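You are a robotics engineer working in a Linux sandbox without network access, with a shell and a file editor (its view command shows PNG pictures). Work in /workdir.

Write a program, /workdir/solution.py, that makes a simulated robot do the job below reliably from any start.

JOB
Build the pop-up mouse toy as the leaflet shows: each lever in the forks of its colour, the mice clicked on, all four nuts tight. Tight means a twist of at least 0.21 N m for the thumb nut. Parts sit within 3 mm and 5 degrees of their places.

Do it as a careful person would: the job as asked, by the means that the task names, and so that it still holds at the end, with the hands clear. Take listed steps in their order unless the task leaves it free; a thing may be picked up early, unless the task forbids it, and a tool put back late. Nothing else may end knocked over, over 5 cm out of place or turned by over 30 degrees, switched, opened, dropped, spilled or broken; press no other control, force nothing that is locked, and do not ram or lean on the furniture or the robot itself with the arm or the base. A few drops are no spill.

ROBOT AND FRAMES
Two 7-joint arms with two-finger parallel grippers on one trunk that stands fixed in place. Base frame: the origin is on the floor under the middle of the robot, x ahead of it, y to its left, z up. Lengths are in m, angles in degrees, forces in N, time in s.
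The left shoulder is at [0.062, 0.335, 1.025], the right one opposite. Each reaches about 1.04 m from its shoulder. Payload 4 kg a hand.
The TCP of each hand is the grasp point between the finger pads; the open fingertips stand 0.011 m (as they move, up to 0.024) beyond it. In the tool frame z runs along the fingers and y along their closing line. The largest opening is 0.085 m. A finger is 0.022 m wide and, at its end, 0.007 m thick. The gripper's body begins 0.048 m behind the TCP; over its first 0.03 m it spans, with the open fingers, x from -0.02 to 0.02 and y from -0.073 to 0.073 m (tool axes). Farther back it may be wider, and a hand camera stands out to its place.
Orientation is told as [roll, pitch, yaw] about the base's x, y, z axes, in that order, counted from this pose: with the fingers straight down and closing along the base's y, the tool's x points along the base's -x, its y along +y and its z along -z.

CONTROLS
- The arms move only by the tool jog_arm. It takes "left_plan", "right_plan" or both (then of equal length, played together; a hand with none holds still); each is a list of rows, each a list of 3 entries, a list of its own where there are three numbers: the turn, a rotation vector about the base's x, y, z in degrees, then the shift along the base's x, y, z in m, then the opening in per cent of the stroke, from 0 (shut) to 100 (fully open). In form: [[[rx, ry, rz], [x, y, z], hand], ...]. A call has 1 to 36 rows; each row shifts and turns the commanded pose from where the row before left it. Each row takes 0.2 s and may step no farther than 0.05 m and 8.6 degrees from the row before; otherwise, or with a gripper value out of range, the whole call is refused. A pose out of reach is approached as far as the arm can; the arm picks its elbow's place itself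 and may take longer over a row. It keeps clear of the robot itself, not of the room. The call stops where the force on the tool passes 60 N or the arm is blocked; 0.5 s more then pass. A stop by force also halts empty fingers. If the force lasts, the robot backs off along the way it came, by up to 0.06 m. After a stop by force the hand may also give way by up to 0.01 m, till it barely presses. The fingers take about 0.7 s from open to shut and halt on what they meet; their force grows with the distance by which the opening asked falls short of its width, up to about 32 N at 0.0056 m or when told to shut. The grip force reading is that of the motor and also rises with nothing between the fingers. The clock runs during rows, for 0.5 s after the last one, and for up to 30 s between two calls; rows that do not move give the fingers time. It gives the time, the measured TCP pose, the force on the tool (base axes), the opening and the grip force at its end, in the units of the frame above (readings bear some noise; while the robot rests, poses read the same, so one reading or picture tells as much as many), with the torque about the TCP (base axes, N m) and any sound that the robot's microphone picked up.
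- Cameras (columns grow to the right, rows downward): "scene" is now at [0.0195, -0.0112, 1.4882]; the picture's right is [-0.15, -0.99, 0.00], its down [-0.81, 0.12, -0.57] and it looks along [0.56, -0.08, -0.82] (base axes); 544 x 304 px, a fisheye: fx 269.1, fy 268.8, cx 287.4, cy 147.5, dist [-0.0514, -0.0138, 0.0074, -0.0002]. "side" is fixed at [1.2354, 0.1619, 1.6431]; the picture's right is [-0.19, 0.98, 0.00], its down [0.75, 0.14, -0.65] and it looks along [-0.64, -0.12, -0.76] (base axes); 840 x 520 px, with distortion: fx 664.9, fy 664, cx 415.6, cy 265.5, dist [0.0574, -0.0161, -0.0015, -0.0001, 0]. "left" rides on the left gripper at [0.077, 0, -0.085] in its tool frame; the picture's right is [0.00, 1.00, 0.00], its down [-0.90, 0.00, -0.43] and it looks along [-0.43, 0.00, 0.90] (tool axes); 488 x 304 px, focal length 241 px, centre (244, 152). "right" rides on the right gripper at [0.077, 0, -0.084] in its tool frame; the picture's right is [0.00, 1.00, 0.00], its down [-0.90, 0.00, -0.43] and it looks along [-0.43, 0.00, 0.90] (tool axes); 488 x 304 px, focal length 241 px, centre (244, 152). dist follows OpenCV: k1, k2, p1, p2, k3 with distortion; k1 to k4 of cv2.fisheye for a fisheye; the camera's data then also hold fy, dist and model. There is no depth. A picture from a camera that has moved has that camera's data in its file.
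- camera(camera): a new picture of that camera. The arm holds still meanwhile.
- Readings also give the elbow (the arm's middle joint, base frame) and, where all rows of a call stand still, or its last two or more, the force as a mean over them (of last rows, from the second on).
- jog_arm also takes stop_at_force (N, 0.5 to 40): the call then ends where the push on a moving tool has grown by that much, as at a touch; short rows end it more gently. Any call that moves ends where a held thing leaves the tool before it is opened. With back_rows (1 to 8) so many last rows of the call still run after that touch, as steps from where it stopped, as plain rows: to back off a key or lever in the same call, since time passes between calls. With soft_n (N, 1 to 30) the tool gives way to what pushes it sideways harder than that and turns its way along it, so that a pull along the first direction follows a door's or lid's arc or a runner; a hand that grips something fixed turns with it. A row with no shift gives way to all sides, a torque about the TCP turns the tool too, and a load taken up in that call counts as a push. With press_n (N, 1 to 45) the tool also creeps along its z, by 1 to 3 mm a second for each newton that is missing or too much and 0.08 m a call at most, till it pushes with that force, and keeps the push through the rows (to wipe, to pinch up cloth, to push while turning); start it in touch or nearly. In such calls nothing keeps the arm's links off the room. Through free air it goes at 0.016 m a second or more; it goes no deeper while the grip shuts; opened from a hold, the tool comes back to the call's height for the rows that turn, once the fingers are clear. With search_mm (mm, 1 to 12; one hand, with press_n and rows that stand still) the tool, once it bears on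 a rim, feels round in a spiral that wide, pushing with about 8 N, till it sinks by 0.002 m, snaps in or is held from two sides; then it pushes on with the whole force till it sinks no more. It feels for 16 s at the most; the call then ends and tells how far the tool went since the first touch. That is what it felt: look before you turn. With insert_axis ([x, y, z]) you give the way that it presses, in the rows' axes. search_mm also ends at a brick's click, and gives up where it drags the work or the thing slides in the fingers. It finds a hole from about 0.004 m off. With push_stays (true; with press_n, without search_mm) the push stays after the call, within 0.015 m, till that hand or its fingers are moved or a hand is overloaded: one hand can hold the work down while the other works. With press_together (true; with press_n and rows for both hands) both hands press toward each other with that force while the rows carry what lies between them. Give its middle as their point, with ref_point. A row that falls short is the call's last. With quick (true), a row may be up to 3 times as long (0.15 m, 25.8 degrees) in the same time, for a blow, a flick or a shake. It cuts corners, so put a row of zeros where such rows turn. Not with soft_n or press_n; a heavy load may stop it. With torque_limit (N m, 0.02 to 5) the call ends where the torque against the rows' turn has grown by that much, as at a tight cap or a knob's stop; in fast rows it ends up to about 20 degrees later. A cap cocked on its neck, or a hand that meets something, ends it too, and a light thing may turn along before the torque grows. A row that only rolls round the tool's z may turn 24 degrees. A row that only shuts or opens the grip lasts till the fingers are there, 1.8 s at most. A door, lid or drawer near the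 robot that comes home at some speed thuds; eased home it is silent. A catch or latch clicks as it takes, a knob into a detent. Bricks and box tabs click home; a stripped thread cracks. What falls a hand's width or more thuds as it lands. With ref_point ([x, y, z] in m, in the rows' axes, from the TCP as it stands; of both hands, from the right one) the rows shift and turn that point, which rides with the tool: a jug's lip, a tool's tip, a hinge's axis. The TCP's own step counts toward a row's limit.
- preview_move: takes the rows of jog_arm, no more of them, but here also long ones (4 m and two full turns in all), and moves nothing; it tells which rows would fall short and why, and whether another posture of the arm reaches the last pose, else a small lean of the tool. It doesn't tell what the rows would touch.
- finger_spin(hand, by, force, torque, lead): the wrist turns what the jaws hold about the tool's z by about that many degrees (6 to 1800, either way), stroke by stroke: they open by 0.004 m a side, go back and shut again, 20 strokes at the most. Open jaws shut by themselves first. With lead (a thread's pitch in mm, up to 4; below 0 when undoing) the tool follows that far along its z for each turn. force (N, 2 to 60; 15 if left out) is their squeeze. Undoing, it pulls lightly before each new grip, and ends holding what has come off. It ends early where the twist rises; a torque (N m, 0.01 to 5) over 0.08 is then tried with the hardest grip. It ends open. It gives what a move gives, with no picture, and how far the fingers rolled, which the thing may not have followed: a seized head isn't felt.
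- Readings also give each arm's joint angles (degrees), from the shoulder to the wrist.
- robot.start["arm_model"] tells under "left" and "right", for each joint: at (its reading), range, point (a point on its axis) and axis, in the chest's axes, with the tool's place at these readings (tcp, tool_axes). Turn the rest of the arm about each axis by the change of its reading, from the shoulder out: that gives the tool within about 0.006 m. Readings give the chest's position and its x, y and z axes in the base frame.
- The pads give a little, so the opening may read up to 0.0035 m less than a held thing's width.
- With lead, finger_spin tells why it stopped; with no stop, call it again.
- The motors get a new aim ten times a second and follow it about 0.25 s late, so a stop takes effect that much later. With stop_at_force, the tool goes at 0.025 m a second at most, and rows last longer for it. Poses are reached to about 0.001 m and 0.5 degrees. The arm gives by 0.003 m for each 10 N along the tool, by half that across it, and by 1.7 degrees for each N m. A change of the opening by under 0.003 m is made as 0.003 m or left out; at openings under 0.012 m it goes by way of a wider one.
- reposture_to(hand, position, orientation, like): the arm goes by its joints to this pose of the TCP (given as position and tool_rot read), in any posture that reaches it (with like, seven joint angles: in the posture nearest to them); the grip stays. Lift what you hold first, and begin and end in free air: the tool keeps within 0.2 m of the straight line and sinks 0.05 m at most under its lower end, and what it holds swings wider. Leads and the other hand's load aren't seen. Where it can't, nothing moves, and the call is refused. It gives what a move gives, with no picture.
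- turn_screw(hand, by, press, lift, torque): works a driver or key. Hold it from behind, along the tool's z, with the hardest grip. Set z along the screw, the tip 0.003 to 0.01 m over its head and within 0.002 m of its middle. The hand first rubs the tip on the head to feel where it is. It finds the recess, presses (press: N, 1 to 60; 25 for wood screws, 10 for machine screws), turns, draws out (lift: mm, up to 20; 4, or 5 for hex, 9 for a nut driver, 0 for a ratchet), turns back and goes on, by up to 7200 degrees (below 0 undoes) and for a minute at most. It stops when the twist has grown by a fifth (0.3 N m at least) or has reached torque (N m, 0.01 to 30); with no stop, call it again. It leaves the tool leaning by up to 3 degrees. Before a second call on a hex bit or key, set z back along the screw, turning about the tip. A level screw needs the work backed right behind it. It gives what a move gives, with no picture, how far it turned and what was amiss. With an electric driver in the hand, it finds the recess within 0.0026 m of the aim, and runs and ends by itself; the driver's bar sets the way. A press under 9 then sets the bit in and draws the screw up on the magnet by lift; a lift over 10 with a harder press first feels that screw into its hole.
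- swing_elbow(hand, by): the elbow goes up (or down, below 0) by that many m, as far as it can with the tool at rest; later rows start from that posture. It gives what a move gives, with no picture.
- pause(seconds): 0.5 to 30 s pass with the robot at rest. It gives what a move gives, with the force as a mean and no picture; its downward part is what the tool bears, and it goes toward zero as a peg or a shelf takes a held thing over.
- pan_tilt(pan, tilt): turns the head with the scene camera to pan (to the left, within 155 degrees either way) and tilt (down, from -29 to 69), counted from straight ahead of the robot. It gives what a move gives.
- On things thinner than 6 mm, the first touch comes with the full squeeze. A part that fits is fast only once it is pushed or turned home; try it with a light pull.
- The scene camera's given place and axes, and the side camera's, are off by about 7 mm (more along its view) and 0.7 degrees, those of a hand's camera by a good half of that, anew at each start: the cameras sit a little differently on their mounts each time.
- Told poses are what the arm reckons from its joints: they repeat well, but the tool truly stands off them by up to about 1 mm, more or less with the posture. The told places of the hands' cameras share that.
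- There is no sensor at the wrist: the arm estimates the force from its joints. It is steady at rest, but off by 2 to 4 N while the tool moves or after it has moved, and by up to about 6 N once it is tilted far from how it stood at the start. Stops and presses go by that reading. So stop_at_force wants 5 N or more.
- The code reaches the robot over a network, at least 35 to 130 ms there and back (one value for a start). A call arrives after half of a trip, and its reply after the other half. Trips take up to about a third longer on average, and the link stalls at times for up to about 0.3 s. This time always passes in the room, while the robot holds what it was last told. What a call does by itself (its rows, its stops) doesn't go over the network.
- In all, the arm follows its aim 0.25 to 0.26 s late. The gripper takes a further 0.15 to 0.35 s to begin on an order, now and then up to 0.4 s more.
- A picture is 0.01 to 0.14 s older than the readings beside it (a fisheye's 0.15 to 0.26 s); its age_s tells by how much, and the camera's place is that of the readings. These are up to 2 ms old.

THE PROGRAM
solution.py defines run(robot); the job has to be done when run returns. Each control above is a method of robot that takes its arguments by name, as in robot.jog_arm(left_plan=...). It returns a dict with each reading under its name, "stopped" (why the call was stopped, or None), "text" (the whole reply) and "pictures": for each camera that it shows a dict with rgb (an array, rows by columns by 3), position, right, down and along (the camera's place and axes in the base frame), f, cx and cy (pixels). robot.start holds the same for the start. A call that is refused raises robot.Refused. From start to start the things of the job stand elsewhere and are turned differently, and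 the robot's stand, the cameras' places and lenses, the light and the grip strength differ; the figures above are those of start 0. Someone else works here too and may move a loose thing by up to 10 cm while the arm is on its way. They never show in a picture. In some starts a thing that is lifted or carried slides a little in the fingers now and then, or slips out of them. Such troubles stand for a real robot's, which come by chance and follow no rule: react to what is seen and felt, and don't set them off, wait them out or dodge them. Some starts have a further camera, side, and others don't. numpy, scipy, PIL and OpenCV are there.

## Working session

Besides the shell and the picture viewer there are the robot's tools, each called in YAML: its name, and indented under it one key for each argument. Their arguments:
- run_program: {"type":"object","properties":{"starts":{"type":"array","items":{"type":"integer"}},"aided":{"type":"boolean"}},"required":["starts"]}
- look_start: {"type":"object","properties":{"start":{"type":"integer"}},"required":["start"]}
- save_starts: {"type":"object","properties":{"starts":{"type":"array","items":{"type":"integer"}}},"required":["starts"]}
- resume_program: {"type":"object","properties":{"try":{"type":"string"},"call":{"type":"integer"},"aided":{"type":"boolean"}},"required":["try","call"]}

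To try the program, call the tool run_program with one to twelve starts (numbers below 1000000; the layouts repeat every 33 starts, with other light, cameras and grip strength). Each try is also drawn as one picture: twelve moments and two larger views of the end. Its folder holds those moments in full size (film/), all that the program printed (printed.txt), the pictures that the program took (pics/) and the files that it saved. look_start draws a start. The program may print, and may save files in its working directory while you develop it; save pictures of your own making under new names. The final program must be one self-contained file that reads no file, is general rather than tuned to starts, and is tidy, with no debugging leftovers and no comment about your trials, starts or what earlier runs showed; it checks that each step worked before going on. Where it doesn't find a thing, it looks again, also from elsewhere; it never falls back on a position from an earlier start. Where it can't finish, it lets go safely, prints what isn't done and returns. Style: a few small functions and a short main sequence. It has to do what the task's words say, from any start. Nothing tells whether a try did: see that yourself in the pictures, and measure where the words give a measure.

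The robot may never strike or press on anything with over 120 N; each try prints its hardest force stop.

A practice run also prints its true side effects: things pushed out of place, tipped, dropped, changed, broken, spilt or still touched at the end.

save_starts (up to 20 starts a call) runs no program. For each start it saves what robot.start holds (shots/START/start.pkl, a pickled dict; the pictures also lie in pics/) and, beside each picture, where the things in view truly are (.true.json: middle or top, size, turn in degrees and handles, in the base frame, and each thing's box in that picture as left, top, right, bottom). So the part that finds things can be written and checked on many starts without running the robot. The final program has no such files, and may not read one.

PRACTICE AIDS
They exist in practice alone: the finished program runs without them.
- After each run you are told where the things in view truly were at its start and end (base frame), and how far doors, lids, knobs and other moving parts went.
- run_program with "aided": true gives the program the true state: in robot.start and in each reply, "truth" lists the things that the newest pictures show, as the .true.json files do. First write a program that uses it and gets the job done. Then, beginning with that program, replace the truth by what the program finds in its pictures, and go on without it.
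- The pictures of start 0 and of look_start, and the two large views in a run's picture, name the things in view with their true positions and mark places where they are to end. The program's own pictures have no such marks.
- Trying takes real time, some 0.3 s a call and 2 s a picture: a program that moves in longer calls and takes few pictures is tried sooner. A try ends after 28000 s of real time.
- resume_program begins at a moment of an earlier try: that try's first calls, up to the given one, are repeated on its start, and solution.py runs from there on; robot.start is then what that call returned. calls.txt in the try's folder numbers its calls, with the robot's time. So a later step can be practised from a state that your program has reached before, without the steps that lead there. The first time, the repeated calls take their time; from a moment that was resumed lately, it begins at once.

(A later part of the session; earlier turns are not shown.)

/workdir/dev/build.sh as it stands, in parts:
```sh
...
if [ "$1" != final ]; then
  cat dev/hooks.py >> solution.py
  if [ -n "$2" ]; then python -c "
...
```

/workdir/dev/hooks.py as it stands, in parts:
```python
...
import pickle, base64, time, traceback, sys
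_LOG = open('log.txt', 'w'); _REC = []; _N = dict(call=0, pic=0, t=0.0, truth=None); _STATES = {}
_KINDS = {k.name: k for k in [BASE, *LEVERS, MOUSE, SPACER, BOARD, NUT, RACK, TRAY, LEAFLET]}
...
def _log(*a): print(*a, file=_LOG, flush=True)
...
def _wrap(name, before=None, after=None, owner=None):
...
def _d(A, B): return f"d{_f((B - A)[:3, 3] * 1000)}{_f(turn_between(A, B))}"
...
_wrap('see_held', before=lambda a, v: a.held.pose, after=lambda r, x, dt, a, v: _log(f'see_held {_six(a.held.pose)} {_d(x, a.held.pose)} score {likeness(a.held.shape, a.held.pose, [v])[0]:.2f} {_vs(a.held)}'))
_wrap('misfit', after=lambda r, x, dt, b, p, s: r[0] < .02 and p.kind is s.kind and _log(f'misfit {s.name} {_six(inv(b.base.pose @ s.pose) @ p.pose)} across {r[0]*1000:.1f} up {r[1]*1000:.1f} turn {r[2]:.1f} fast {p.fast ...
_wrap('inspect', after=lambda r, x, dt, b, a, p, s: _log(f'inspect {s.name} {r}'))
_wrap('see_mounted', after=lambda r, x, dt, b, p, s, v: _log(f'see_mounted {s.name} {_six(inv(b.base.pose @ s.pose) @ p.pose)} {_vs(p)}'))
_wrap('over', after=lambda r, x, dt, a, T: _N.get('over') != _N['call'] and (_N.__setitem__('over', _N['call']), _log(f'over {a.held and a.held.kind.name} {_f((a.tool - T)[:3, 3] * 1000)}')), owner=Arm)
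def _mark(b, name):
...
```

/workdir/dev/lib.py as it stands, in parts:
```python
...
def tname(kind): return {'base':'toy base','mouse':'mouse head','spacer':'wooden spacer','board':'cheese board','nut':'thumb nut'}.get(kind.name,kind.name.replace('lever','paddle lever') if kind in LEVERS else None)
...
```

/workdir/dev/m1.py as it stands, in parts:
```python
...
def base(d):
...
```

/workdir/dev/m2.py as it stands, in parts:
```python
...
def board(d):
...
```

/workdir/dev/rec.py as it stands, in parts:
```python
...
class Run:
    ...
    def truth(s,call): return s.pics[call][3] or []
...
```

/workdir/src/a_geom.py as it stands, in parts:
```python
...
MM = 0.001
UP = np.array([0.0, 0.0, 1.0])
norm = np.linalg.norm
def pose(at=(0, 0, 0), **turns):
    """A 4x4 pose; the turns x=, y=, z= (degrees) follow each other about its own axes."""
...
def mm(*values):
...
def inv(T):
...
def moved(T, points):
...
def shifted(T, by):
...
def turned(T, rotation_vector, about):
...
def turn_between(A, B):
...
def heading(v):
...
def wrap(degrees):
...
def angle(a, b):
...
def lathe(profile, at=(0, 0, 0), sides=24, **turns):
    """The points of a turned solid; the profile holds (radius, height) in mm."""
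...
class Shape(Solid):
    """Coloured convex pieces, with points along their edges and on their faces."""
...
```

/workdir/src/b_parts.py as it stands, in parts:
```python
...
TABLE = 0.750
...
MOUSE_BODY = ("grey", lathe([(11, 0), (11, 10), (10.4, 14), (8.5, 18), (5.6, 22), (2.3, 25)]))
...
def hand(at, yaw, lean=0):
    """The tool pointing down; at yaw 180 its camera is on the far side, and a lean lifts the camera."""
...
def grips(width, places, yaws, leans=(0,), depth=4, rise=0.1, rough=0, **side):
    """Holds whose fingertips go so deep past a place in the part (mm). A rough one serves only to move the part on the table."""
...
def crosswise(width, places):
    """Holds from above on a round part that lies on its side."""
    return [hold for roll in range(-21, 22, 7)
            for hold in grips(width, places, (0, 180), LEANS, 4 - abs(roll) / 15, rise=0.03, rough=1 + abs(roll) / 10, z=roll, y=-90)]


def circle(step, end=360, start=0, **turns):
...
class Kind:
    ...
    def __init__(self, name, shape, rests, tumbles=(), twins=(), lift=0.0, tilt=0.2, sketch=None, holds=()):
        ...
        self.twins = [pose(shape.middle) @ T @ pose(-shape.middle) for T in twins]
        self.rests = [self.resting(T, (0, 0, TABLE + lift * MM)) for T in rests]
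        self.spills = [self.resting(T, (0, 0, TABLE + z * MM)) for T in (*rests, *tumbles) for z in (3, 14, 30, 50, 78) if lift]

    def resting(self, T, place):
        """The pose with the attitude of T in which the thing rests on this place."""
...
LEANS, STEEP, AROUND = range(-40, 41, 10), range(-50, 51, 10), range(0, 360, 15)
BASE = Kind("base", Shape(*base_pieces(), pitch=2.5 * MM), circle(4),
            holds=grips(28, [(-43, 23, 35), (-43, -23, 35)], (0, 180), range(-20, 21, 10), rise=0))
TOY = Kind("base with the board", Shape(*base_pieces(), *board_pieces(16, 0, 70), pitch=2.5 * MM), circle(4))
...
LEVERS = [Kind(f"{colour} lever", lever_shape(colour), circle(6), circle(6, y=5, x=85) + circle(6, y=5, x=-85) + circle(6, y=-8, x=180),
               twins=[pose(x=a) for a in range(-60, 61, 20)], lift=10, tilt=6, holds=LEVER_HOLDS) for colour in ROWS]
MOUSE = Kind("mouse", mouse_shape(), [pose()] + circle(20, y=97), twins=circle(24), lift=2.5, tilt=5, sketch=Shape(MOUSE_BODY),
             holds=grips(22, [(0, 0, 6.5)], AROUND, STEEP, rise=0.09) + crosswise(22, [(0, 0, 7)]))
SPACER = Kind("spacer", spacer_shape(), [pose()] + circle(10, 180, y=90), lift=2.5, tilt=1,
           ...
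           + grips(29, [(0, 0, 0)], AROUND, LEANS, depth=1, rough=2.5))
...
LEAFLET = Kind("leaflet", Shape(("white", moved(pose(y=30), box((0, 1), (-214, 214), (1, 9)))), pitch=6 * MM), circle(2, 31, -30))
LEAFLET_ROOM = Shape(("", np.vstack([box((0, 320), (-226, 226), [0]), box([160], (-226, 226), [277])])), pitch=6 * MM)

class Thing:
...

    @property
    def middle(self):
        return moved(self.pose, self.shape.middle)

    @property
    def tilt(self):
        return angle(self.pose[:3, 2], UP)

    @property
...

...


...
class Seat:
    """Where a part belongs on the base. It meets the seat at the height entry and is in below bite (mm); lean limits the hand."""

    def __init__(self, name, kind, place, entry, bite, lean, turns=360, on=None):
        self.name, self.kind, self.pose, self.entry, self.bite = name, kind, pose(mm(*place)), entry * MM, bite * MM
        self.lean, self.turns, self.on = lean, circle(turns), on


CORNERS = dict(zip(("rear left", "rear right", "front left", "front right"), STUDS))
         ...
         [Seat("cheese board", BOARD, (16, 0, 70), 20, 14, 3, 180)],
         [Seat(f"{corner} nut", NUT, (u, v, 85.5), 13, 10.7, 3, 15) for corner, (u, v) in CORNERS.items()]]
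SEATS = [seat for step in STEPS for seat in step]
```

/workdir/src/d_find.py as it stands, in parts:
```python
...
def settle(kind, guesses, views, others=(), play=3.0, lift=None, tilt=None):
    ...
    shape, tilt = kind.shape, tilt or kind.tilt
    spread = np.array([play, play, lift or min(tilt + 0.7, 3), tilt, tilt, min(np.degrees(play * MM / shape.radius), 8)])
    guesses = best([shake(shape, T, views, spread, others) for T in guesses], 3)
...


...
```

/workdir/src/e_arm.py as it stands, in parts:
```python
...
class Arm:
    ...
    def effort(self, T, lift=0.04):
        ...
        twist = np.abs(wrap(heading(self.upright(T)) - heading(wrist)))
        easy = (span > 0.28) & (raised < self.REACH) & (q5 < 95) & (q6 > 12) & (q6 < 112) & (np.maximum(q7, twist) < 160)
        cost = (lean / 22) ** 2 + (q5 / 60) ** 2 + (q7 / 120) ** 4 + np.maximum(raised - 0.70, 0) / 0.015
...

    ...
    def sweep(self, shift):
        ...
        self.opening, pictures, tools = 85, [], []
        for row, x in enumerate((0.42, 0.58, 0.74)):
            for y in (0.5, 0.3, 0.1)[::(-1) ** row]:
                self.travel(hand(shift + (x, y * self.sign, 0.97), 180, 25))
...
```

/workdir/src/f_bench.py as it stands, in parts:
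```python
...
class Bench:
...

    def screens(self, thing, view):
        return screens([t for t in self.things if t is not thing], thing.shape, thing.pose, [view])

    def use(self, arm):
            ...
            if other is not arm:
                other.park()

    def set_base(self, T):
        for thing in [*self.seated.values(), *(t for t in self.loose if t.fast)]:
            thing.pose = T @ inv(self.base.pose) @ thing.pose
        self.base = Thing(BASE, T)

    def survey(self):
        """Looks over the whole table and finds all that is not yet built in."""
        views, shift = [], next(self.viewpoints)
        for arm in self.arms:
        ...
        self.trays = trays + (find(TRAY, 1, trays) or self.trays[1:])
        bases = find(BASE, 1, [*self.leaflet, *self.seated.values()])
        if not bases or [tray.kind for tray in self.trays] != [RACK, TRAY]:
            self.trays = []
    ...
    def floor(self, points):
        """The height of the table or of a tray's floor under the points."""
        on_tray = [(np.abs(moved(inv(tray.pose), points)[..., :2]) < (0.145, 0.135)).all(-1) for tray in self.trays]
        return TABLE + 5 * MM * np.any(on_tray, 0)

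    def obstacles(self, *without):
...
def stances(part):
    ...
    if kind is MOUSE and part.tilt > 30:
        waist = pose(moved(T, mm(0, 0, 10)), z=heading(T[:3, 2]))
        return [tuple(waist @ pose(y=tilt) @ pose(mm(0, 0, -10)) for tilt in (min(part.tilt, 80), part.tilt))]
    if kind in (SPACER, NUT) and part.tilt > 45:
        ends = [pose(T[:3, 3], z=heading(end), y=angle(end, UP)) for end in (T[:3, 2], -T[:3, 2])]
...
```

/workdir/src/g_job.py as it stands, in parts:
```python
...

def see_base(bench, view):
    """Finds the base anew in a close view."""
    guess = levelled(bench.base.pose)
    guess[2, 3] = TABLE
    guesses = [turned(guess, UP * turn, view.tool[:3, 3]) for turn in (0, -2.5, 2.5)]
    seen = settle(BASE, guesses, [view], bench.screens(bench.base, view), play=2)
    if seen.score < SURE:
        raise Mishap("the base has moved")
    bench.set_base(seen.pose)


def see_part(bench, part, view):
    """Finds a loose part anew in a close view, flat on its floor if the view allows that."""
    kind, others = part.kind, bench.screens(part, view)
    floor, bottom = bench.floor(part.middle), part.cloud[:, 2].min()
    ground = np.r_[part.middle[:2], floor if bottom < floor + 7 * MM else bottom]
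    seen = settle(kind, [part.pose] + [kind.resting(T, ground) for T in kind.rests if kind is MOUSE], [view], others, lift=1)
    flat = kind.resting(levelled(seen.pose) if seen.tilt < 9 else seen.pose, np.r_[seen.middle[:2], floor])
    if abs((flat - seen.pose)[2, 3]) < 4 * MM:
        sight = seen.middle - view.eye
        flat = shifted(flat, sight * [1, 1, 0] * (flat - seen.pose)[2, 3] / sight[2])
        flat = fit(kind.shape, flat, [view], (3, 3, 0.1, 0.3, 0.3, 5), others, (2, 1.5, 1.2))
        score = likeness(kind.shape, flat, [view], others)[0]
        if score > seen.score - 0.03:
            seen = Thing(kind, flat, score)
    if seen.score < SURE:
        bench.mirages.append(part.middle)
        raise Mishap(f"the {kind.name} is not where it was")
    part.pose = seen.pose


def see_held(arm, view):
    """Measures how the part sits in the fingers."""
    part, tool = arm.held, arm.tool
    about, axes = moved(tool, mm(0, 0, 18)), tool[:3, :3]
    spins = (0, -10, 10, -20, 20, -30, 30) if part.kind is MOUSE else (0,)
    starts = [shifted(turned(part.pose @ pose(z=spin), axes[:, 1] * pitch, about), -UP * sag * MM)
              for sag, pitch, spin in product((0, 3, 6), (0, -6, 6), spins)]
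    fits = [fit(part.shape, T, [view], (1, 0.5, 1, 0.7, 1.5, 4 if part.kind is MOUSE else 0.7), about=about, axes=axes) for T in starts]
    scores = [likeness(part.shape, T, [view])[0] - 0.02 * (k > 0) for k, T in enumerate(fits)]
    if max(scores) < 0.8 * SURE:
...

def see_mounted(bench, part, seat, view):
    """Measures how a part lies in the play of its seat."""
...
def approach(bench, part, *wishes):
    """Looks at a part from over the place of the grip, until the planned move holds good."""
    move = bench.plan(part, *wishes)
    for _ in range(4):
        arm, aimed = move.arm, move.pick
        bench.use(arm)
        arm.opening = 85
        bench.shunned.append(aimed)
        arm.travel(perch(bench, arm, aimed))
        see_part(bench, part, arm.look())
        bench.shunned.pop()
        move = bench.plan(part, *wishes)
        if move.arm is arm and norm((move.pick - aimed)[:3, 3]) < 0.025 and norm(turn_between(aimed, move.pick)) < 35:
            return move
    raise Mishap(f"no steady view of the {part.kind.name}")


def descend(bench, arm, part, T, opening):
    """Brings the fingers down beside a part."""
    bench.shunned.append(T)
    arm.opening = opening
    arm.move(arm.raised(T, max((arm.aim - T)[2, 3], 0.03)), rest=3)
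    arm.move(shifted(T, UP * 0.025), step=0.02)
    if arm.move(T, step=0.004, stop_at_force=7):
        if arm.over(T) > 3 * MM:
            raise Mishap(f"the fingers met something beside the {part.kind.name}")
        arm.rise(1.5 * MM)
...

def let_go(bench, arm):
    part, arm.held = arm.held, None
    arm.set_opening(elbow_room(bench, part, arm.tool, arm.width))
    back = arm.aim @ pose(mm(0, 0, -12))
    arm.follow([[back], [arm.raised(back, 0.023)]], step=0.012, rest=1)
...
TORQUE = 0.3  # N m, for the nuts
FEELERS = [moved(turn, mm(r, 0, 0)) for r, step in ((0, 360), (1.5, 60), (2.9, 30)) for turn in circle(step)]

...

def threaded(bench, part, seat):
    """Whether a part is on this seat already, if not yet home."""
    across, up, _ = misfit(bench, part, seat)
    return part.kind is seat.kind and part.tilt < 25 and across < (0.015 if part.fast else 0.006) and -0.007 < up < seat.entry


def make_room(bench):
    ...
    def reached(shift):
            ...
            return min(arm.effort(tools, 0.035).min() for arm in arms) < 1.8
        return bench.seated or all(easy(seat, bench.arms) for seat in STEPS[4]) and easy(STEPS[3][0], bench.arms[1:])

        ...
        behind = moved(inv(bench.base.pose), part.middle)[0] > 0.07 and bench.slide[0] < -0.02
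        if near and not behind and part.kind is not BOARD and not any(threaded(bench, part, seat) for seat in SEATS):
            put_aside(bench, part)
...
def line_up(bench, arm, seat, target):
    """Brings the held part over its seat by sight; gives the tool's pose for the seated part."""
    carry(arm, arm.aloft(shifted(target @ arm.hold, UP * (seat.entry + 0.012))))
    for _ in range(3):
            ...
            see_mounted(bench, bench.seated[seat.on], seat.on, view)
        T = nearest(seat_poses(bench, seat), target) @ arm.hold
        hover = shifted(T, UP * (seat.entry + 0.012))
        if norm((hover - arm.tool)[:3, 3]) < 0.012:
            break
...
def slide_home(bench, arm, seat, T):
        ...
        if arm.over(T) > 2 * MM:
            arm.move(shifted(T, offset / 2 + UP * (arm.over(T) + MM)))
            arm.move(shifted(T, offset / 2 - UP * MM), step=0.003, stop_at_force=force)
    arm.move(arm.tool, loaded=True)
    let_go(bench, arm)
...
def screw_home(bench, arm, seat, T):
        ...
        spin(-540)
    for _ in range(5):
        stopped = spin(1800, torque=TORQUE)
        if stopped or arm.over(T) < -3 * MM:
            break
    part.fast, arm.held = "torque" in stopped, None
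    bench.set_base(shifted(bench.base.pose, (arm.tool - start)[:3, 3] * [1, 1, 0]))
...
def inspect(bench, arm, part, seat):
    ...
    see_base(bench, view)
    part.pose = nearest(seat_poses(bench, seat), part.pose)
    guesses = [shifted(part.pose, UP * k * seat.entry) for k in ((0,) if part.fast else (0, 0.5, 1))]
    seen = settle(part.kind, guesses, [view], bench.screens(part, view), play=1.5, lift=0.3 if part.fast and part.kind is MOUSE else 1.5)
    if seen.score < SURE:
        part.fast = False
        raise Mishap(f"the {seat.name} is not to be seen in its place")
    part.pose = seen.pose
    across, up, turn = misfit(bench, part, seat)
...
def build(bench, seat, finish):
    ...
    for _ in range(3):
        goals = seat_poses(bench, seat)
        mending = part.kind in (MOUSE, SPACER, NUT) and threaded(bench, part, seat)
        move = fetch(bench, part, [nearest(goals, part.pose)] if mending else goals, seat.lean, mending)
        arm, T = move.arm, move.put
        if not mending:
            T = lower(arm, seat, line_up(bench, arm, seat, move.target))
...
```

View /tmp/a.png

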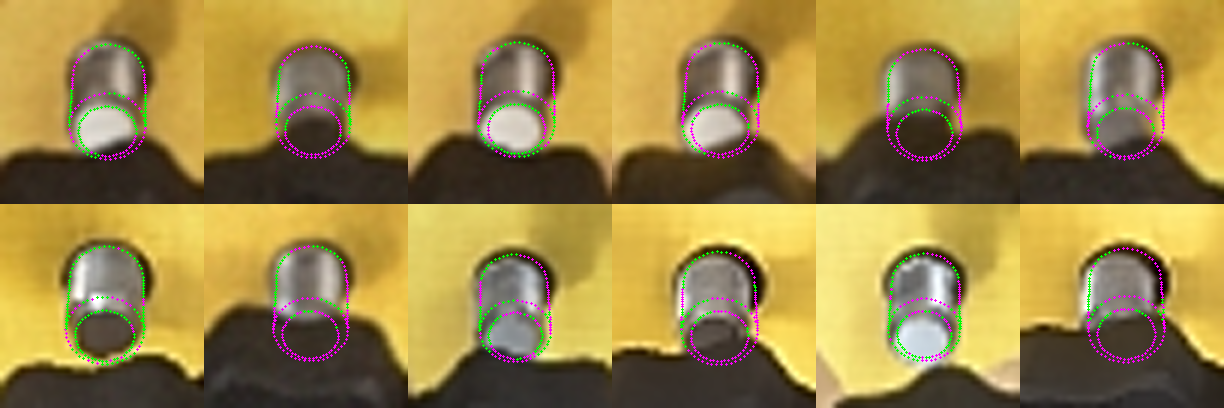

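```bash
cd /workdir && python - <<'E'
def edit(p,*pairs):
    s=open(p).read()
    for a,b in pairs:
        assert s.count(a)==1,(p,a,s.count(a)); s=s.replace(a,b)
    open(p,'w').write(s)
edit('src/b_parts.py',
('''LEANS, 4 - abs(roll) / 15, rise=0.03, rough=1 + abs(roll) / 10, z=roll, y=-90)]''','''LEANS, 7 - abs(roll) / 5, rise=0.07, rough=1 + abs(roll) / 5, z=roll, y=-90)]'''),
('''[pose()] + circle(20, y=97), twins=circle(24), lift=2.5, tilt=5, sketch=Shape(MOUSE_BODY),
             holds=grips(22, [(0, 0, 6.5)], AROUND, STEEP, rise=0.09) + crosswise(22, [(0, 0, 7)]))''',
'''[pose()] + circle(20, y=97), circle(20, y=127), circle(24), lift=2.5, tilt=5, sketch=Shape(MOUSE_BODY),
             holds=grips(22, [(0, 0, 6.5)], np.arange(0, 360, 22.5), STEEP, rise=0.09) + crosswise(22, [(0, 0, 10)]))'''),
('''        self.rests = [self.resting(T''','''        self.attitudes = [*rests, *tumbles]
        self.rests = [self.resting(T'''),
('''for T in (*rests, *tumbles) for z''','''for T in self.attitudes for z'''),
('''LEAFLET_ROOM =''','''STUD_TIP = Shape(("", lathe([(4, 78), (4, 89), (3, 90)])), pitch=0.6 * MM)
LEAFLET_ROOM ='''),
('''is in below bite (mm); lean limits the hand."""''','''is in below bite (mm); lean limits the hand."""'''),
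('''        self.lean, self.turns, self.on = lean, circle(turns), on
''','''        self.lean, self.turns, self.on = lean, circle(turns), on
        self.hover = self.entry + (0.025 if kind is NUT else 0.012)  # from where the camera sees part and seat at once
'''),
('13, 10.7, 3, 15)','13, 9, 3, 15)'),
('''SEATS = [seat''','''LID = STEPS[3][0]
SEATS = [seat'''))
edit('src/d_find.py',
('min(np.degrees(play * MM / shape.radius), 8)','min(np.degrees(3 * MM / shape.radius), 8)'))
edit('src/e_arm.py',
('(q6 < 112)','(q6 < 105)'),
('''    @property
    def force(self):''','''    @property
    def flipped(self):
        """Whether the upper arm has passed over the vertical, which leaves the first joint little range."""
        return self.reading[f"{self.side}_joint angles"][1] < 0

    @property
    def force(self):'''),
('''        for row, x in enumerate((0.42, 0.58, 0.74)):
            for y in (0.5, 0.3, 0.1)[::(-1) ** row]:''','''        for row, x in enumerate((0.74, 0.58, 0.42)):
            for y in (0.1, 0.3, 0.5)[::(-1) ** row]:'''))
edit('src/f_bench.py',
('''                other.park()
''','''                other.park()
        if arm.flipped:
            arm.straighten()
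'''),
('''    def screens(self, thing, view):
        return screens([t for t in self.things if t is not thing], thing.shape, thing.pose, [view])
''','''    @property
    def guises(self):
        """What the base may look like by now."""
        return (TOY,) if LID in self.seated else (BASE, TOY)

    def screens(self, thing, view):
        return screens([t for t in self.things if t is not thing], thing.shape, thing.pose, [view])
'''),
('''        self.base = Thing(BASE, T)
''','''        self.base = Thing(BASE, T)

    def set_level_base(self, T):
        self.set_base(pose(np.r_[T[:2, 3], TABLE], z=heading(T[:3, 0])))
''') if False else ('''        self.base = Thing(BASE, T)
''','''        self.base = Thing(BASE, T)
'''),
('''        bases = find(BASE, 1, [*self.leaflet, *self.seated.values()])
''','''        fitted = [t for t in self.seated.values() if t.kind is not BOARD]
        bases = next(filter(None, (top.find(kind, 1, self.leaflet + fitted, [t.pose for t in before if t is self.base]) for kind in self.guises)), [])
'''),
('''        """The height of the table or of a tray's floor under the points."""
        on_tray = [(np.abs(moved(inv(tray.pose), points)[..., :2]) < (0.145, 0.135)).all(-1) for tray in self.trays]
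        return TABLE + 5 * MM * np.any(on_tray, 0)
''','''        """The height of what lies under the points: the table, a tray, the base or the fitted board."""
        def over(slab):
            return (np.abs(moved(inv(slab.pose), points)[..., :2]) < slab.shape.hulls[0].max_bound[:2]).all(-1)

        heights = [5 * over(tray) for tray in self.trays] + [14 * over(self.base)]
        if LID in self.seated:
            heights.append(78 * over(self.seated[LID]) * (points[..., 2] > TABLE + 0.07))
        return TABLE + np.max(heights, 0) * MM
'''),
('''        waist = pose(moved(T, mm(0, 0, 10)), z=heading(T[:3, 2]))
        return [tuple(waist @ pose(y=tilt) @ pose(mm(0, 0, -10)) for tilt in (min(part.tilt, 80), part.tilt))]
''','''        waist = pose(moved(T, mm(0, 0, 5.5)), z=heading(T[:3, 2]), y=part.tilt)  # set down 25 degrees short of upright, it rights itself
        return [(waist @ pose(y=-25) @ pose(mm(0, 0, -10)), waist @ pose(mm(0, 0, -5.5)))]
'''))
s=open('src/g_job.py').read()
a=s.index('def see_base('); b=s.index('def see_mounted(')
s=s[:a]+'''def see_base(bench, view):
    """Finds the base anew in a close view."""
    guess = levelled(bench.base.pose)
    guess[2, 3] = TABLE
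    guesses = [turned(guess, UP * turn, view.tool[:3, 3]) for turn in (0, -2.5, 2.5)]
    for kind in bench.guises:
        others = [t for t in bench.screens(bench.base, view) if kind is BASE or t.kind is not BOARD]
        seen = settle(kind, guesses, [view], others, play=2, lift=0.4)
        if seen.score > SURE:
            return bench.set_base(seen.pose)
    raise Mishap("the base has moved")


def see_stud(bench, arm, seat, view):
    """Places the base by the tip of one stud, since the board has play on them."""
    guess = bench.base.pose @ pose(seat.pose[:3, 3] * [1, 1, 0])
    seen = fit(STUD_TIP, guess, [view], (0.7, 0.7, 0.02, 0.02, 0.02, 0.02), [arm.held], (2, 1.5, 1.2))
    bench.set_base(shifted(bench.base.pose, (seen - guess)[:3, 3]))


def see_loose(bench, part, view):
    """A part as a close view shows it, set flat on its floor if it is near that."""
    kind, others = part.kind, bench.screens(part, view)
    floor, bottom = bench.floor(part.middle), part.cloud[:, 2].min()
    ground = np.r_[part.middle[:2], floor if bottom < floor + 7 * MM else bottom]
    seen = settle(kind, [part.pose] + [kind.resting(T, ground) for T in kind.attitudes if kind is MOUSE], [view], others, lift=1)
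    level = seen.tilt < 9 and kind not in LEVERS
    flat = kind.resting(levelled(seen.pose) if level else seen.pose, np.r_[seen.middle[:2], bench.floor(seen.middle)])
    drop, sight = (moved(flat, kind.shape.middle) - seen.middle)[2], seen.middle - view.eye
    if abs(drop) > 5 * MM:
        return seen
    flat = fit(kind.shape, shifted(flat, sight * [1, 1, 0] * drop / sight[2]), [view], (3, 3, 0.1, 0.3, 0.3, 5), others, (2, 1.5, 1.2))
    return Thing(kind, flat, seen.score)


def see_fitted(bench, part, seat, view):
    """A part on its seat: quite home, unless a higher or crooked pose fits the view clearly better."""
    see_base(bench, view)
    kind, home, others = part.kind, nearest(seat_poses(bench, seat), part.pose), bench.screens(part, view)
    snug = settle(kind, [home], [view], others, play=0.8, lift=0.05, tilt=0.3)
    guesses = [shifted(home, UP * k * seat.entry) for k in (0, 0.5, 1)]
    proud = settle(kind, guesses, [view], others, play=1.2, lift=1.5, tilt=4 if kind in LEVERS else 1)
    return snug if snug.score > proud.score - 0.05 else proud


def see_part(bench, part, view):
    seat = seat_of(bench, part)
    seen = see_fitted(bench, part, seat, view) if seat else see_loose(bench, part, view)
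    if seen.score < SURE:
        part.fast = False
        bench.mirages += [] if seat else [part.middle]
        raise Mishap(f"the {part.kind.name} is not where it was")
    part.pose = seen.pose


def see_held(arm, view):
    """Measures how the part sits in the fingers: as it was gripped, unless another pose fits the view clearly better."""
    def seen(T, pitch):
        T = fit(part.shape, T, [view], (1, 0.5, 1, pitch / 2, pitch, 4 if part.kind is MOUSE else 0.7), about=about, axes=tool[:3, :3])
        return Thing(part.kind, T, likeness(part.shape, T, [view])[0])

    part, tool = arm.held, arm.tool
    about = moved(tool, mm(0, 0, 18))
    spins = (0, -10, 10, -20, 20, -30, 30) if part.kind is MOUSE else (0,)
    starts = [shifted(turned(part.pose @ pose(z=spin), tool[:3, 1] * pitch, about), -UP * sag * MM)
              for sag, pitch, spin in product((0, 3, 6), (0, -6, 6), spins)]
    kept, slid = seen(part.pose, 0.4), max((seen(T, 1.5) for T in starts), key=lambda thing: thing.score)
    doubt = 0.03 + 3 * norm(slid.middle - kept.middle)
    held = kept if kept.score > slid.score - doubt else slid
    if held.score < 0.8 * SURE:
        raise Mishap(f"the {part.kind.name} sits askew in the fingers")
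    part.pose, arm.hold = held.pose, inv(held.pose) @ tool


'''+s[b:]
open('src/g_job.py','w').write(s)
edit('src/g_job.py',
('''    move = bench.plan(part, *wishes)
    for _ in range(4):
        arm, aimed = move.arm, move.pick
        bench.use(arm)
        arm.opening = 85
        bench.shunned.append(aimed)
        arm.travel(perch(bench, arm, aimed))
        see_part(bench, part, arm.look())
        bench.shunned.pop()
        move = bench.plan(part, *wishes)
        if move.arm is arm and norm((move.pick - aimed)[:3, 3]) < 0.025 and norm(turn_between(aimed, move.pick)) < 35:
            return move
    raise Mishap(f"no steady view of the {part.kind.name}")
''','''    move = bench.plan(part, *wishes)
    for looks in range(4):
        arm, aimed = move.arm, move.pick
        bench.use(arm)
        arm.opening = 85
        bench.shunned.append(aimed)
        arm.travel(perch(bench, arm, aimed))
        bench.shunned.pop()
        if looks < 3:
            see_part(bench, part, arm.look())
            move = bench.plan(part, *wishes)
        if move.arm is arm and norm((move.pick - aimed)[:3, 3]) < 0.025 and norm(turn_between(aimed, move.pick)) < 35:
            return move
'''),
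('''    let_go(bench, arm)
    part.pose = target
''','''    let_go(bench, arm)
    if angle(target[:3, 2], UP) < 20:
        part.pose = target
'''),
('((0, 360), (1.5, 60), (2.9, 30))','((0, 360), (1.1, 60), (2.1, 30), (3.1, 30))'),
('''def threaded(bench, part, seat):
    """Whether a part is on this seat already, if not yet home."""
    across, up, _ = misfit(bench, part, seat)
    return part.kind is seat.kind and part.tilt < 25 and across < (0.015 if part.fast else 0.006) and -0.007 < up < seat.entry
''','''def seat_of(bench, part):
    """The free seat on which a part is already, if not yet home."""
    for seat in SEATS:
        if seat.kind is part.kind and seat not in bench.seated and part.tilt < 25:
            across, up, _ = misfit(bench, part, seat)
            if across < (0.015 if part.fast else 0.006) and -0.007 < up < seat.entry + 0.004:
                return seat
'''),
('not any(threaded(bench, part, seat) for seat in SEATS)','not seat_of(bench, part)'),
('easy(STEPS[3][0], bench.arms[1:])','easy(LID, bench.arms[1:])'),
('''shifted(target @ arm.hold, UP * (seat.entry + 0.012))))''','''shifted(target @ arm.hold, UP * seat.hover)))'''),
('''        T = nearest(seat_poses(bench, seat), target) @ arm.hold
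        hover = shifted(T, UP * (seat.entry + 0.012))
''','''        if seat.kind is NUT:
            see_stud(bench, arm, seat, view)
        T = nearest(seat_poses(bench, seat), target) @ arm.hold
        hover = shifted(T, UP * seat.hover)
'''),
('''            arm.move(shifted(T, offset / 2 + UP * (arm.over(T) + MM)))
            arm.move(shifted(T, offset / 2 - UP * MM), step=0.003, stop_at_force=force)
''','''            arm.move(shifted(T, 0.7 * offset + UP * (arm.over(T) + MM)))
            arm.move(shifted(T, 0.7 * offset - UP * MM), step=0.003, stop_at_force=force)
'''),
('''    for _ in range(5):
        stopped = spin(1800, torque=TORQUE)
        if stopped or arm.over(T) < -3 * MM:
            break
''','''    for _ in range(6):
        stopped = spin(1800, torque=TORQUE)
        if stopped:
            break
        if arm.over(T) < 2 * MM:
            arm.rise(2 * MM - arm.over(T))
'''),
('''    arm.opening = 85
    arm.move(perch(bench, arm, shifted(arm.aim, -UP * 0.035)), rest=3)
    view = arm.look()
    see_base(bench, view)
    part.pose = nearest(seat_poses(bench, seat), part.pose)
    guesses = [shifted(part.pose, UP * k * seat.entry) for k in ((0,) if part.fast else (0, 0.5, 1))]
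    seen = settle(part.kind, guesses, [view], bench.screens(part, view), play=1.5, lift=0.3 if part.fast and part.kind is MOUSE else 1.5)
    if seen.score < SURE:
        part.fast = False
        raise Mishap(f"the {seat.name} is not to be seen in its place")
    part.pose = seen.pose
    across, up, turn = misfit(bench, part, seat)
    if part.kind is NUT:
        good = part.fast and up < 3.5 * MM
    else:
        good = max(across, up) < 3 * MM and turn < 3.5 and (part.fast or part.kind is not MOUSE)
    if good:
        see_mounted(bench, part, seat, view)
    return good
''','''    part.pose = nearest(seat_poses(bench, seat), part.pose)
    arm.opening = 85
    arm.move(perch(bench, arm, shifted(arm.aim, -UP * 0.035)), rest=3)
    see_part(bench, part, arm.look())
    across, up, turn = misfit(bench, part, seat)
    return max(across, up) < 3 * MM and turn < 3.5 and (part.fast or part.kind not in (MOUSE, NUT))
'''),
('''        goals = seat_poses(bench, seat)
        mending = part.kind in (MOUSE, SPACER, NUT) and threaded(bench, part, seat)
''','''        goals = seat_poses(bench, seat)
        mending = part.kind in (MOUSE, SPACER, NUT) and seat_of(bench, part) is seat
        if mending:
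            part.pose = shifted(levelled(part.pose), UP * max(-misfit(bench, part, seat)[1], 0))
'''))
h=open('dev/hooks.py').read()
h=h.replace("_LOG = open(","""import ctypes, glob, os
for _l in glob.glob(os.path.dirname(np.__file__) + '/../numpy.libs/*openblas*'): ctypes.CDLL(_l).scipy_openblas_set_num_threads64_(1)
cv2.setNumThreads(1)
_LOG = open(""")
h=h.replace("""_wrap('misfit', after=lambda r, x, dt, b, p, s: r[0] < .02 and p.kind is s.kind and _log(""","""_wrap('see_stud', before=lambda b, *a: b.base.pose, after=lambda r, x, dt, b, *a: _log(f'see_stud {_d(x, b.base.pose)}'))
_wrap('misfit', after=lambda r, x, dt, b, p, s: sys._getframe(2).f_code.co_name == 'inspect' and _log(""")
h=h.replace("_log(f'over {a.held","sys._getframe(2).f_code.co_name != 'press' and _log(f'over {a.held")
open('dev/hooks.py','w').write(h)
E
cd dev; export OMP_NUM_THREADS=1 OPENBLAS_NUM_THREADS=1; cat > s2.py <<'E'
# offline check of the close looks against the truth:  s2.py held|part RUN...
from rec import *
import lib
def err(part,tr):
    c=[t for t in tr if t['name']==tname(part.kind)]
    if not c: return None
    t=min(c,key=lambda t:norm(np.array(t['centre'])-part.middle)); e=(part.middle-t['centre'])*1000
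    if norm(e)>25: return None
    return np.r_[e,wrap(heading(part.pose[:3,0])-90-t['yaw']) if part.kind not in(NUT,SPACER,BOARD) and t['tilt']<20 else 0,part.tilt-t['tilt']]
mode=sys.argv[1]; E={}
for run in sys.argv[2:]:
    r=Run(run); log=open(r.dir+'/log.txt').read()
    for c in sorted(r.looks):
        e=r.looks[c]
        if (e[6] is not None)!=(mode=='held'): continue
        b,arm,v=r.look(c); tr=r.truth(c)
        part=arm.held or min(b.loose,key=lambda p:norm(p.middle-moved(arm.tool,mm(0,0,20))+UP*.05),default=None)
        if part is None or norm((part.middle-arm.tool[:3,3])[:2])>.06: continue
        e0=err(part,tr); seat=None
        try:
            if mode=='held': see_held(arm,v)
            else:
                seat=seat_of(b,part)
                if seat: part.pose=nearest(seat_poses(b,seat),part.pose)
                see_part(b,part,v)
        except Mishap as m: print(run[-3:],c,part.kind.name,m,e0,flush=True); continue
        x=err(part,tr)
        if x is None: continue
        k=part.kind.name.split()[-1]+('/seat' if seat else ''); E.setdefault(k,[]).append(x)
        mf=misfit(b,part,seat) if seat else (0,0,0)
        if np.abs(x[:3]).max()>2 or np.abs(x[3:]).max()>3 or max(mf[:2])>.0025 or mf[2]>3: print(run[-3:],c,k,'tilt %.0f'%part.tilt,x,'before',e0,np.array(mf)*[1000,1000,1] if seat else '',flush=True)
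for k,x in E.items(): print(k,len(x),'rms',np.sqrt(np.mean(np.square(x),0)),'max',np.abs(x).max(0))
E
(python s2.py held 017_start132 017_start134 017_start137 016_start133 016_start135 016_start136 016_start132 > /tmp/h.txt 2>&1 &) ; timeout 570 python s2.py part 017_start137 017_start132 017_start134 > /tmp/p.txt 2>&1; cat /tmp/h.txt /tmp/p.txt
```

```text
132 92 lever tilt 0 [-0.35 -0.19  2.42  0.42 -2.51] before [ 0.96 -0.37  2.01  0.32 -2.78] 
134 54 lever tilt 0 [-1.58  0.04  2.8   0.31 -3.86] before [-1.58  0.2   1.65  0.13 -3.68] 
134 86 lever tilt 0 [-0.28 -0.23  3.1   0.27 -2.61] before [ 0.05 -0.59  1.85  0.2  -2.9 ] 
134 797 spacer tilt 1 [-1.43  0.71 -6.03  0.   -0.54] before [-0.88  0.43 -0.8   0.   -2.  ] 
134 970 nut tilt 0 [-1.25 -0.47 -2.05  0.   -3.56] before [-1.01 -0.4  -2.2   0.   -3.6 ] 
133 216 lever tilt 1 [-1.12  1.16 -3.46 -0.24  0.58] before [-1.28  1.34 -3.4  -0.29  0.52] 
133 304 mouse tilt 2 [-0.49  1.74 -2.    0.45  1.65] before [-0.38  0.69 -0.25 21.97  0.88] 
136 111 lever tilt 1 [-2.67 -0.32 -0.06 -0.11  0.65] before [-2.46 -0.32 -1.11 -0.13  0.54] 
136 113 lever tilt 1 [-2.38 -0.48  0.47 -0.18  0.55] before [-2.75 -0.38  0.57 -0.13  0.56] 
136 659 mouse tilt 1 [-0.65 -0.3   2.03 -0.88  0.8 ] before [-0.57  0.07  2.65 -1.2   0.82] 
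132 432 lever tilt 0 [-0.67  0.42 -2.1  -0.56 -0.65] before [-0.79  0.29 -1.8  -0.42 -0.9 ] 
132 466 lever tilt 0 [-1.41 -0.6  -3.99  0.53 -0.69] before [-1.23 -0.47 -3.92  0.41 -0.7 ] 
lever 56 rms [1.   0.59 1.32 0.32 0.88] max [2.67 1.56 3.99 0.6  3.86]
mouse 50 rms [0.77 0.74 0.7  0.84 0.61] max [1.86 1.83 2.03 2.23 2.33]
spacer 16 rms [0.72 0.63 1.76 0.   0.5 ] max [1.43 1.09 6.03 0.   1.05]
board 4 rms [0.38 0.21 0.52 0.   0.32] max [0.64 0.28 0.87 0.   0.54]
nut 8 rms [0.83 0.51 1.08 0.   1.59] max [1.58 0.75 2.05 0.   3.56]
137 135 mouse tilt 117 [-12.26   2.32   1.06   0.    14.04] before [ -2.    3.    3.2   0.  -23. ] 
137 146 mouse tilt 154 [  0.64  -0.07  -0.37   0.99 153.8 ] before [ 3.   -5.    0.71 76.    0.  ] 
137 195 mouse/seat tilt 1 [-0.63 -0.55 -0.34 -1.05 -1.12] before [-0.44 -0.49 -0.97  5.18 -1.78] [ 0.56 -0.02  6.21]
137 198 mouse/seat tilt 1 [-1.14  0.05  0.12  0.04 -0.69] before [-0.56 -0.54 -0.08 -0.63 -0.03] [1.05 0.05 5.06]
137 221 mouse tilt 147 [ -0.52  -0.96  -1.13 -13.74 146.89] before [  2.    -6.     0.71 -16.     0.  ] 
137 244 mouse/seat tilt 0 [ -1.18  -0.34  -0.3  122.06  -2.89] before [-1.16 -0.6   0.01  5.07 -2.89] [  0.64   0.01 116.73]
137 246 mouse/seat tilt 0 [ -1.35  -0.39  -0.3  125.24  -2.52] before [-0.97 -0.3  -0.25  0.05 -0.64] [  0.36  -0.08 119.88]
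137 258 mouse tilt 101 [ 0.69 -0.06  2.75  0.   -2.36] before [ 0.19  0.19 -0.84  0.   -1.95] 
137 268 mouse tilt 155 [ -0.43  -2.25  -6.54  -1.82 154.69] before [-3.    1.    0.71 76.    0.  ] 
137 463 nut the nut is not where it was None
132 147 mouse tilt 103 [ 2.65 -4.36  2.91  0.   -0.04] before [  1.32   3.35   0.45   0.   -15.86] 
132 160 mouse tilt 153 [  1.06   3.46  -7.5    1.58 152.97] before [-1.17 -0.77  0.71  0.36  0.13] 
132 216 mouse tilt 105 [-0.25 -3.79  2.92  0.    1.61] before [-0.84 -0.82 -0.47  0.   -1.79] 
132 227 mouse the mouse is not where it was None
132 301 mouse/seat tilt 1 [-0.42  0.05 -0.54 -0.77  0.08] before [-0.    0.   -2.71 -6.52 -0.14] [0.74 0.04 5.93]
132 303 mouse/seat tilt 1 [-0.67  0.06 -0.8  -0.59 -0.32] before [-0.58 -0.05 -1.01 -0.73  0.23] [0.82 0.01 6.02]
132 449 mouse tilt 102 [-4.62  3.61  2.9   0.   -0.64] before [-1.08  0.35 -1.28  0.   -4.51] 
134 116 mouse tilt 103 [ 0.25 -6.02  2.88  0.   -0.37] before [ 1.22 -2.29  5.97  0.    2.78] 
134 118 mouse tilt 104 [ 0.16 -2.21  2.91  0.    1.33] before [ 0.29 -2.51  0.44  0.   -0.31] 
134 120 mouse tilt 103 [ 0.06 -6.05  2.9   0.   -0.03] before [ 0.12 -2.21  2.9   0.    1.32] 
134 122 mouse tilt 106 [ 0.07 -2.28  2.95  0.    2.56] before [ 0.19 -1.17 -0.41  0.    0.18] 
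134 168 mouse tilt 102 [-0.09 -4.85  2.85  0.   -0.98] before [ 0.45 -2.58  1.78  0.   -6.5 ] 
134 243 mouse/seat tilt 0 [-0.24 -0.8  -0.8  -0.73 -0.91] before [-0.85 -0.2  -0.65 -4.83 -0.47] [1.03 0.01 4.45]
134 245 mouse/seat tilt 0 [-0.3  -0.99 -0.66 -0.94 -0.68] before [-0.31 -0.81 -0.84 -0.61 -0.32] [ 1.14 -0.06  4.24]
134 346 mouse tilt 105 [1.26 0.69 2.96 0.   1.58] before [  0.79  -0.84  -0.75   0.   -10.67] 
134 348 mouse tilt 118 [-1.99  0.62  3.58  0.   15.43] before [1.26 0.69 2.96 0.   1.58] 
134 400 mouse tilt 125 [ 4.02  3.05  3.27  0.   -1.63] before [ 0.41 -1.06 -0.11  0.   -2.49] 
134 502 mouse tilt 125 [-0.54 -2.3   0.19  0.   -2.49] before [-0.11 -2.63  0.57  0.   -5.57] 
134 512 mouse tilt 133 [-8.94 -1.11 -2.71  0.    5.79] before [ -19.    -10.      3.71    0.   -127.  ] 
134 520 mouse tilt 112 [  0.76   0.18  -0.07   0.   -14.61] before [  2.63   0.14   0.19   0.   -25.98] 
134 566 mouse tilt 122 [ 1.16  1.6   0.11  0.   -5.12] before [ 0.4   3.5  -0.3   0.   -3.55] 
134 576 mouse tilt 127 [0.48 3.35 0.01 0.   1.13] before [ -1.    3.    3.2   0.  -46. ] 
134 587 mouse tilt 123 [-4.31 -8.67  0.04  0.   38.26] before [ -5.   -14.     2.71   0.   -85.  ] 
134 599 mouse tilt 147 [   2.1     0.59   -0.69 -102.35  146.64] before [   0.      0.      0.71 -158.      0.  ] 
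134 624 mouse/seat tilt 0 [ 0.65  1.2  -1.18  0.29  0.47] before [ 0.49  0.7  -4.19  5.49  0.39] [ 0.32 -0.    4.88]
134 626 mouse/seat tilt 0 [-0.2   1.21 -1.1   1.13  0.48] before [ 0.52  1.   -0.71  0.3   0.34] [ 0.65 -0.03  4.13]
134 637 mouse tilt 101 [ 1.66  0.92  2.85  0.   -1.71] before [-0.93 -0.68 -3.32  0.    4.91] 
134 639 mouse tilt 103 [ 6.03 -0.21  3.07  0.   -0.27] before [1.44 1.08 3.1  0.   1.77] 
134 696 mouse/seat tilt 1 [-0.29  1.09 -0.45  0.15  1.03] before [ 0.05 -0.23 -4.71  4.16  0.4 ] [1.03 0.01 4.17]
134 698 mouse/seat tilt 1 [-0.76  1.18 -0.15 -0.39  0.63] before [-0.23  1.08 -0.33 -0.04  0.5 ] [0.99 0.08 4.71]
134 710 mouse tilt 98 [ 2.29  1.08  2.82  0.   -4.79] before [ 0.25 -1.4  -1.43  0.   -1.54] 
134 874 nut the nut is not where it was None
134 995 nut the nut is not where it was None
lever 12 rms [0.56 0.28 0.83 0.35 0.5 ] max [1.25 0.51 1.44 0.71 1.3 ]
lever/seat 12 rms [0.56 0.3  0.64 0.3  0.31] max [1.19 0.53 1.12 0.55 0.59]
mouse 44 rms [ 2.88  2.61  2.38 15.57 51.41] max [ 12.26   8.67   7.5  102.35 154.69]
mouse/seat 24 rms [ 0.77  0.81  0.73 35.7   1.  ] max [  1.47   1.76   1.45 125.24   2.89]
spacer 12 rms [0.65 0.62 0.06 0.   0.19] max [1.03 1.24 0.07 0.   0.4 ]
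spacer/seat 14 rms [0.54 0.87 0.56 0.   0.82] max [1.1  1.92 1.08 0.   1.35]
board 3 rms [0.7  0.79 0.67 0.   0.51] max [1.17 1.33 0.86 0.   0.82]
board/seat 3 rms [0.68 0.83 0.58 0.   0.61] max [1.07 1.22 0.64 0.   0.86]
nut 10 rms [0.71 0.5  0.62 0.   0.05] max [1.65 1.04 0.63 0.   0.08]
nut/seat 6 rms [0.88 0.42 0.46 0.   0.4 ] max [1.78 0.56 0.77 0.   0.52]
```

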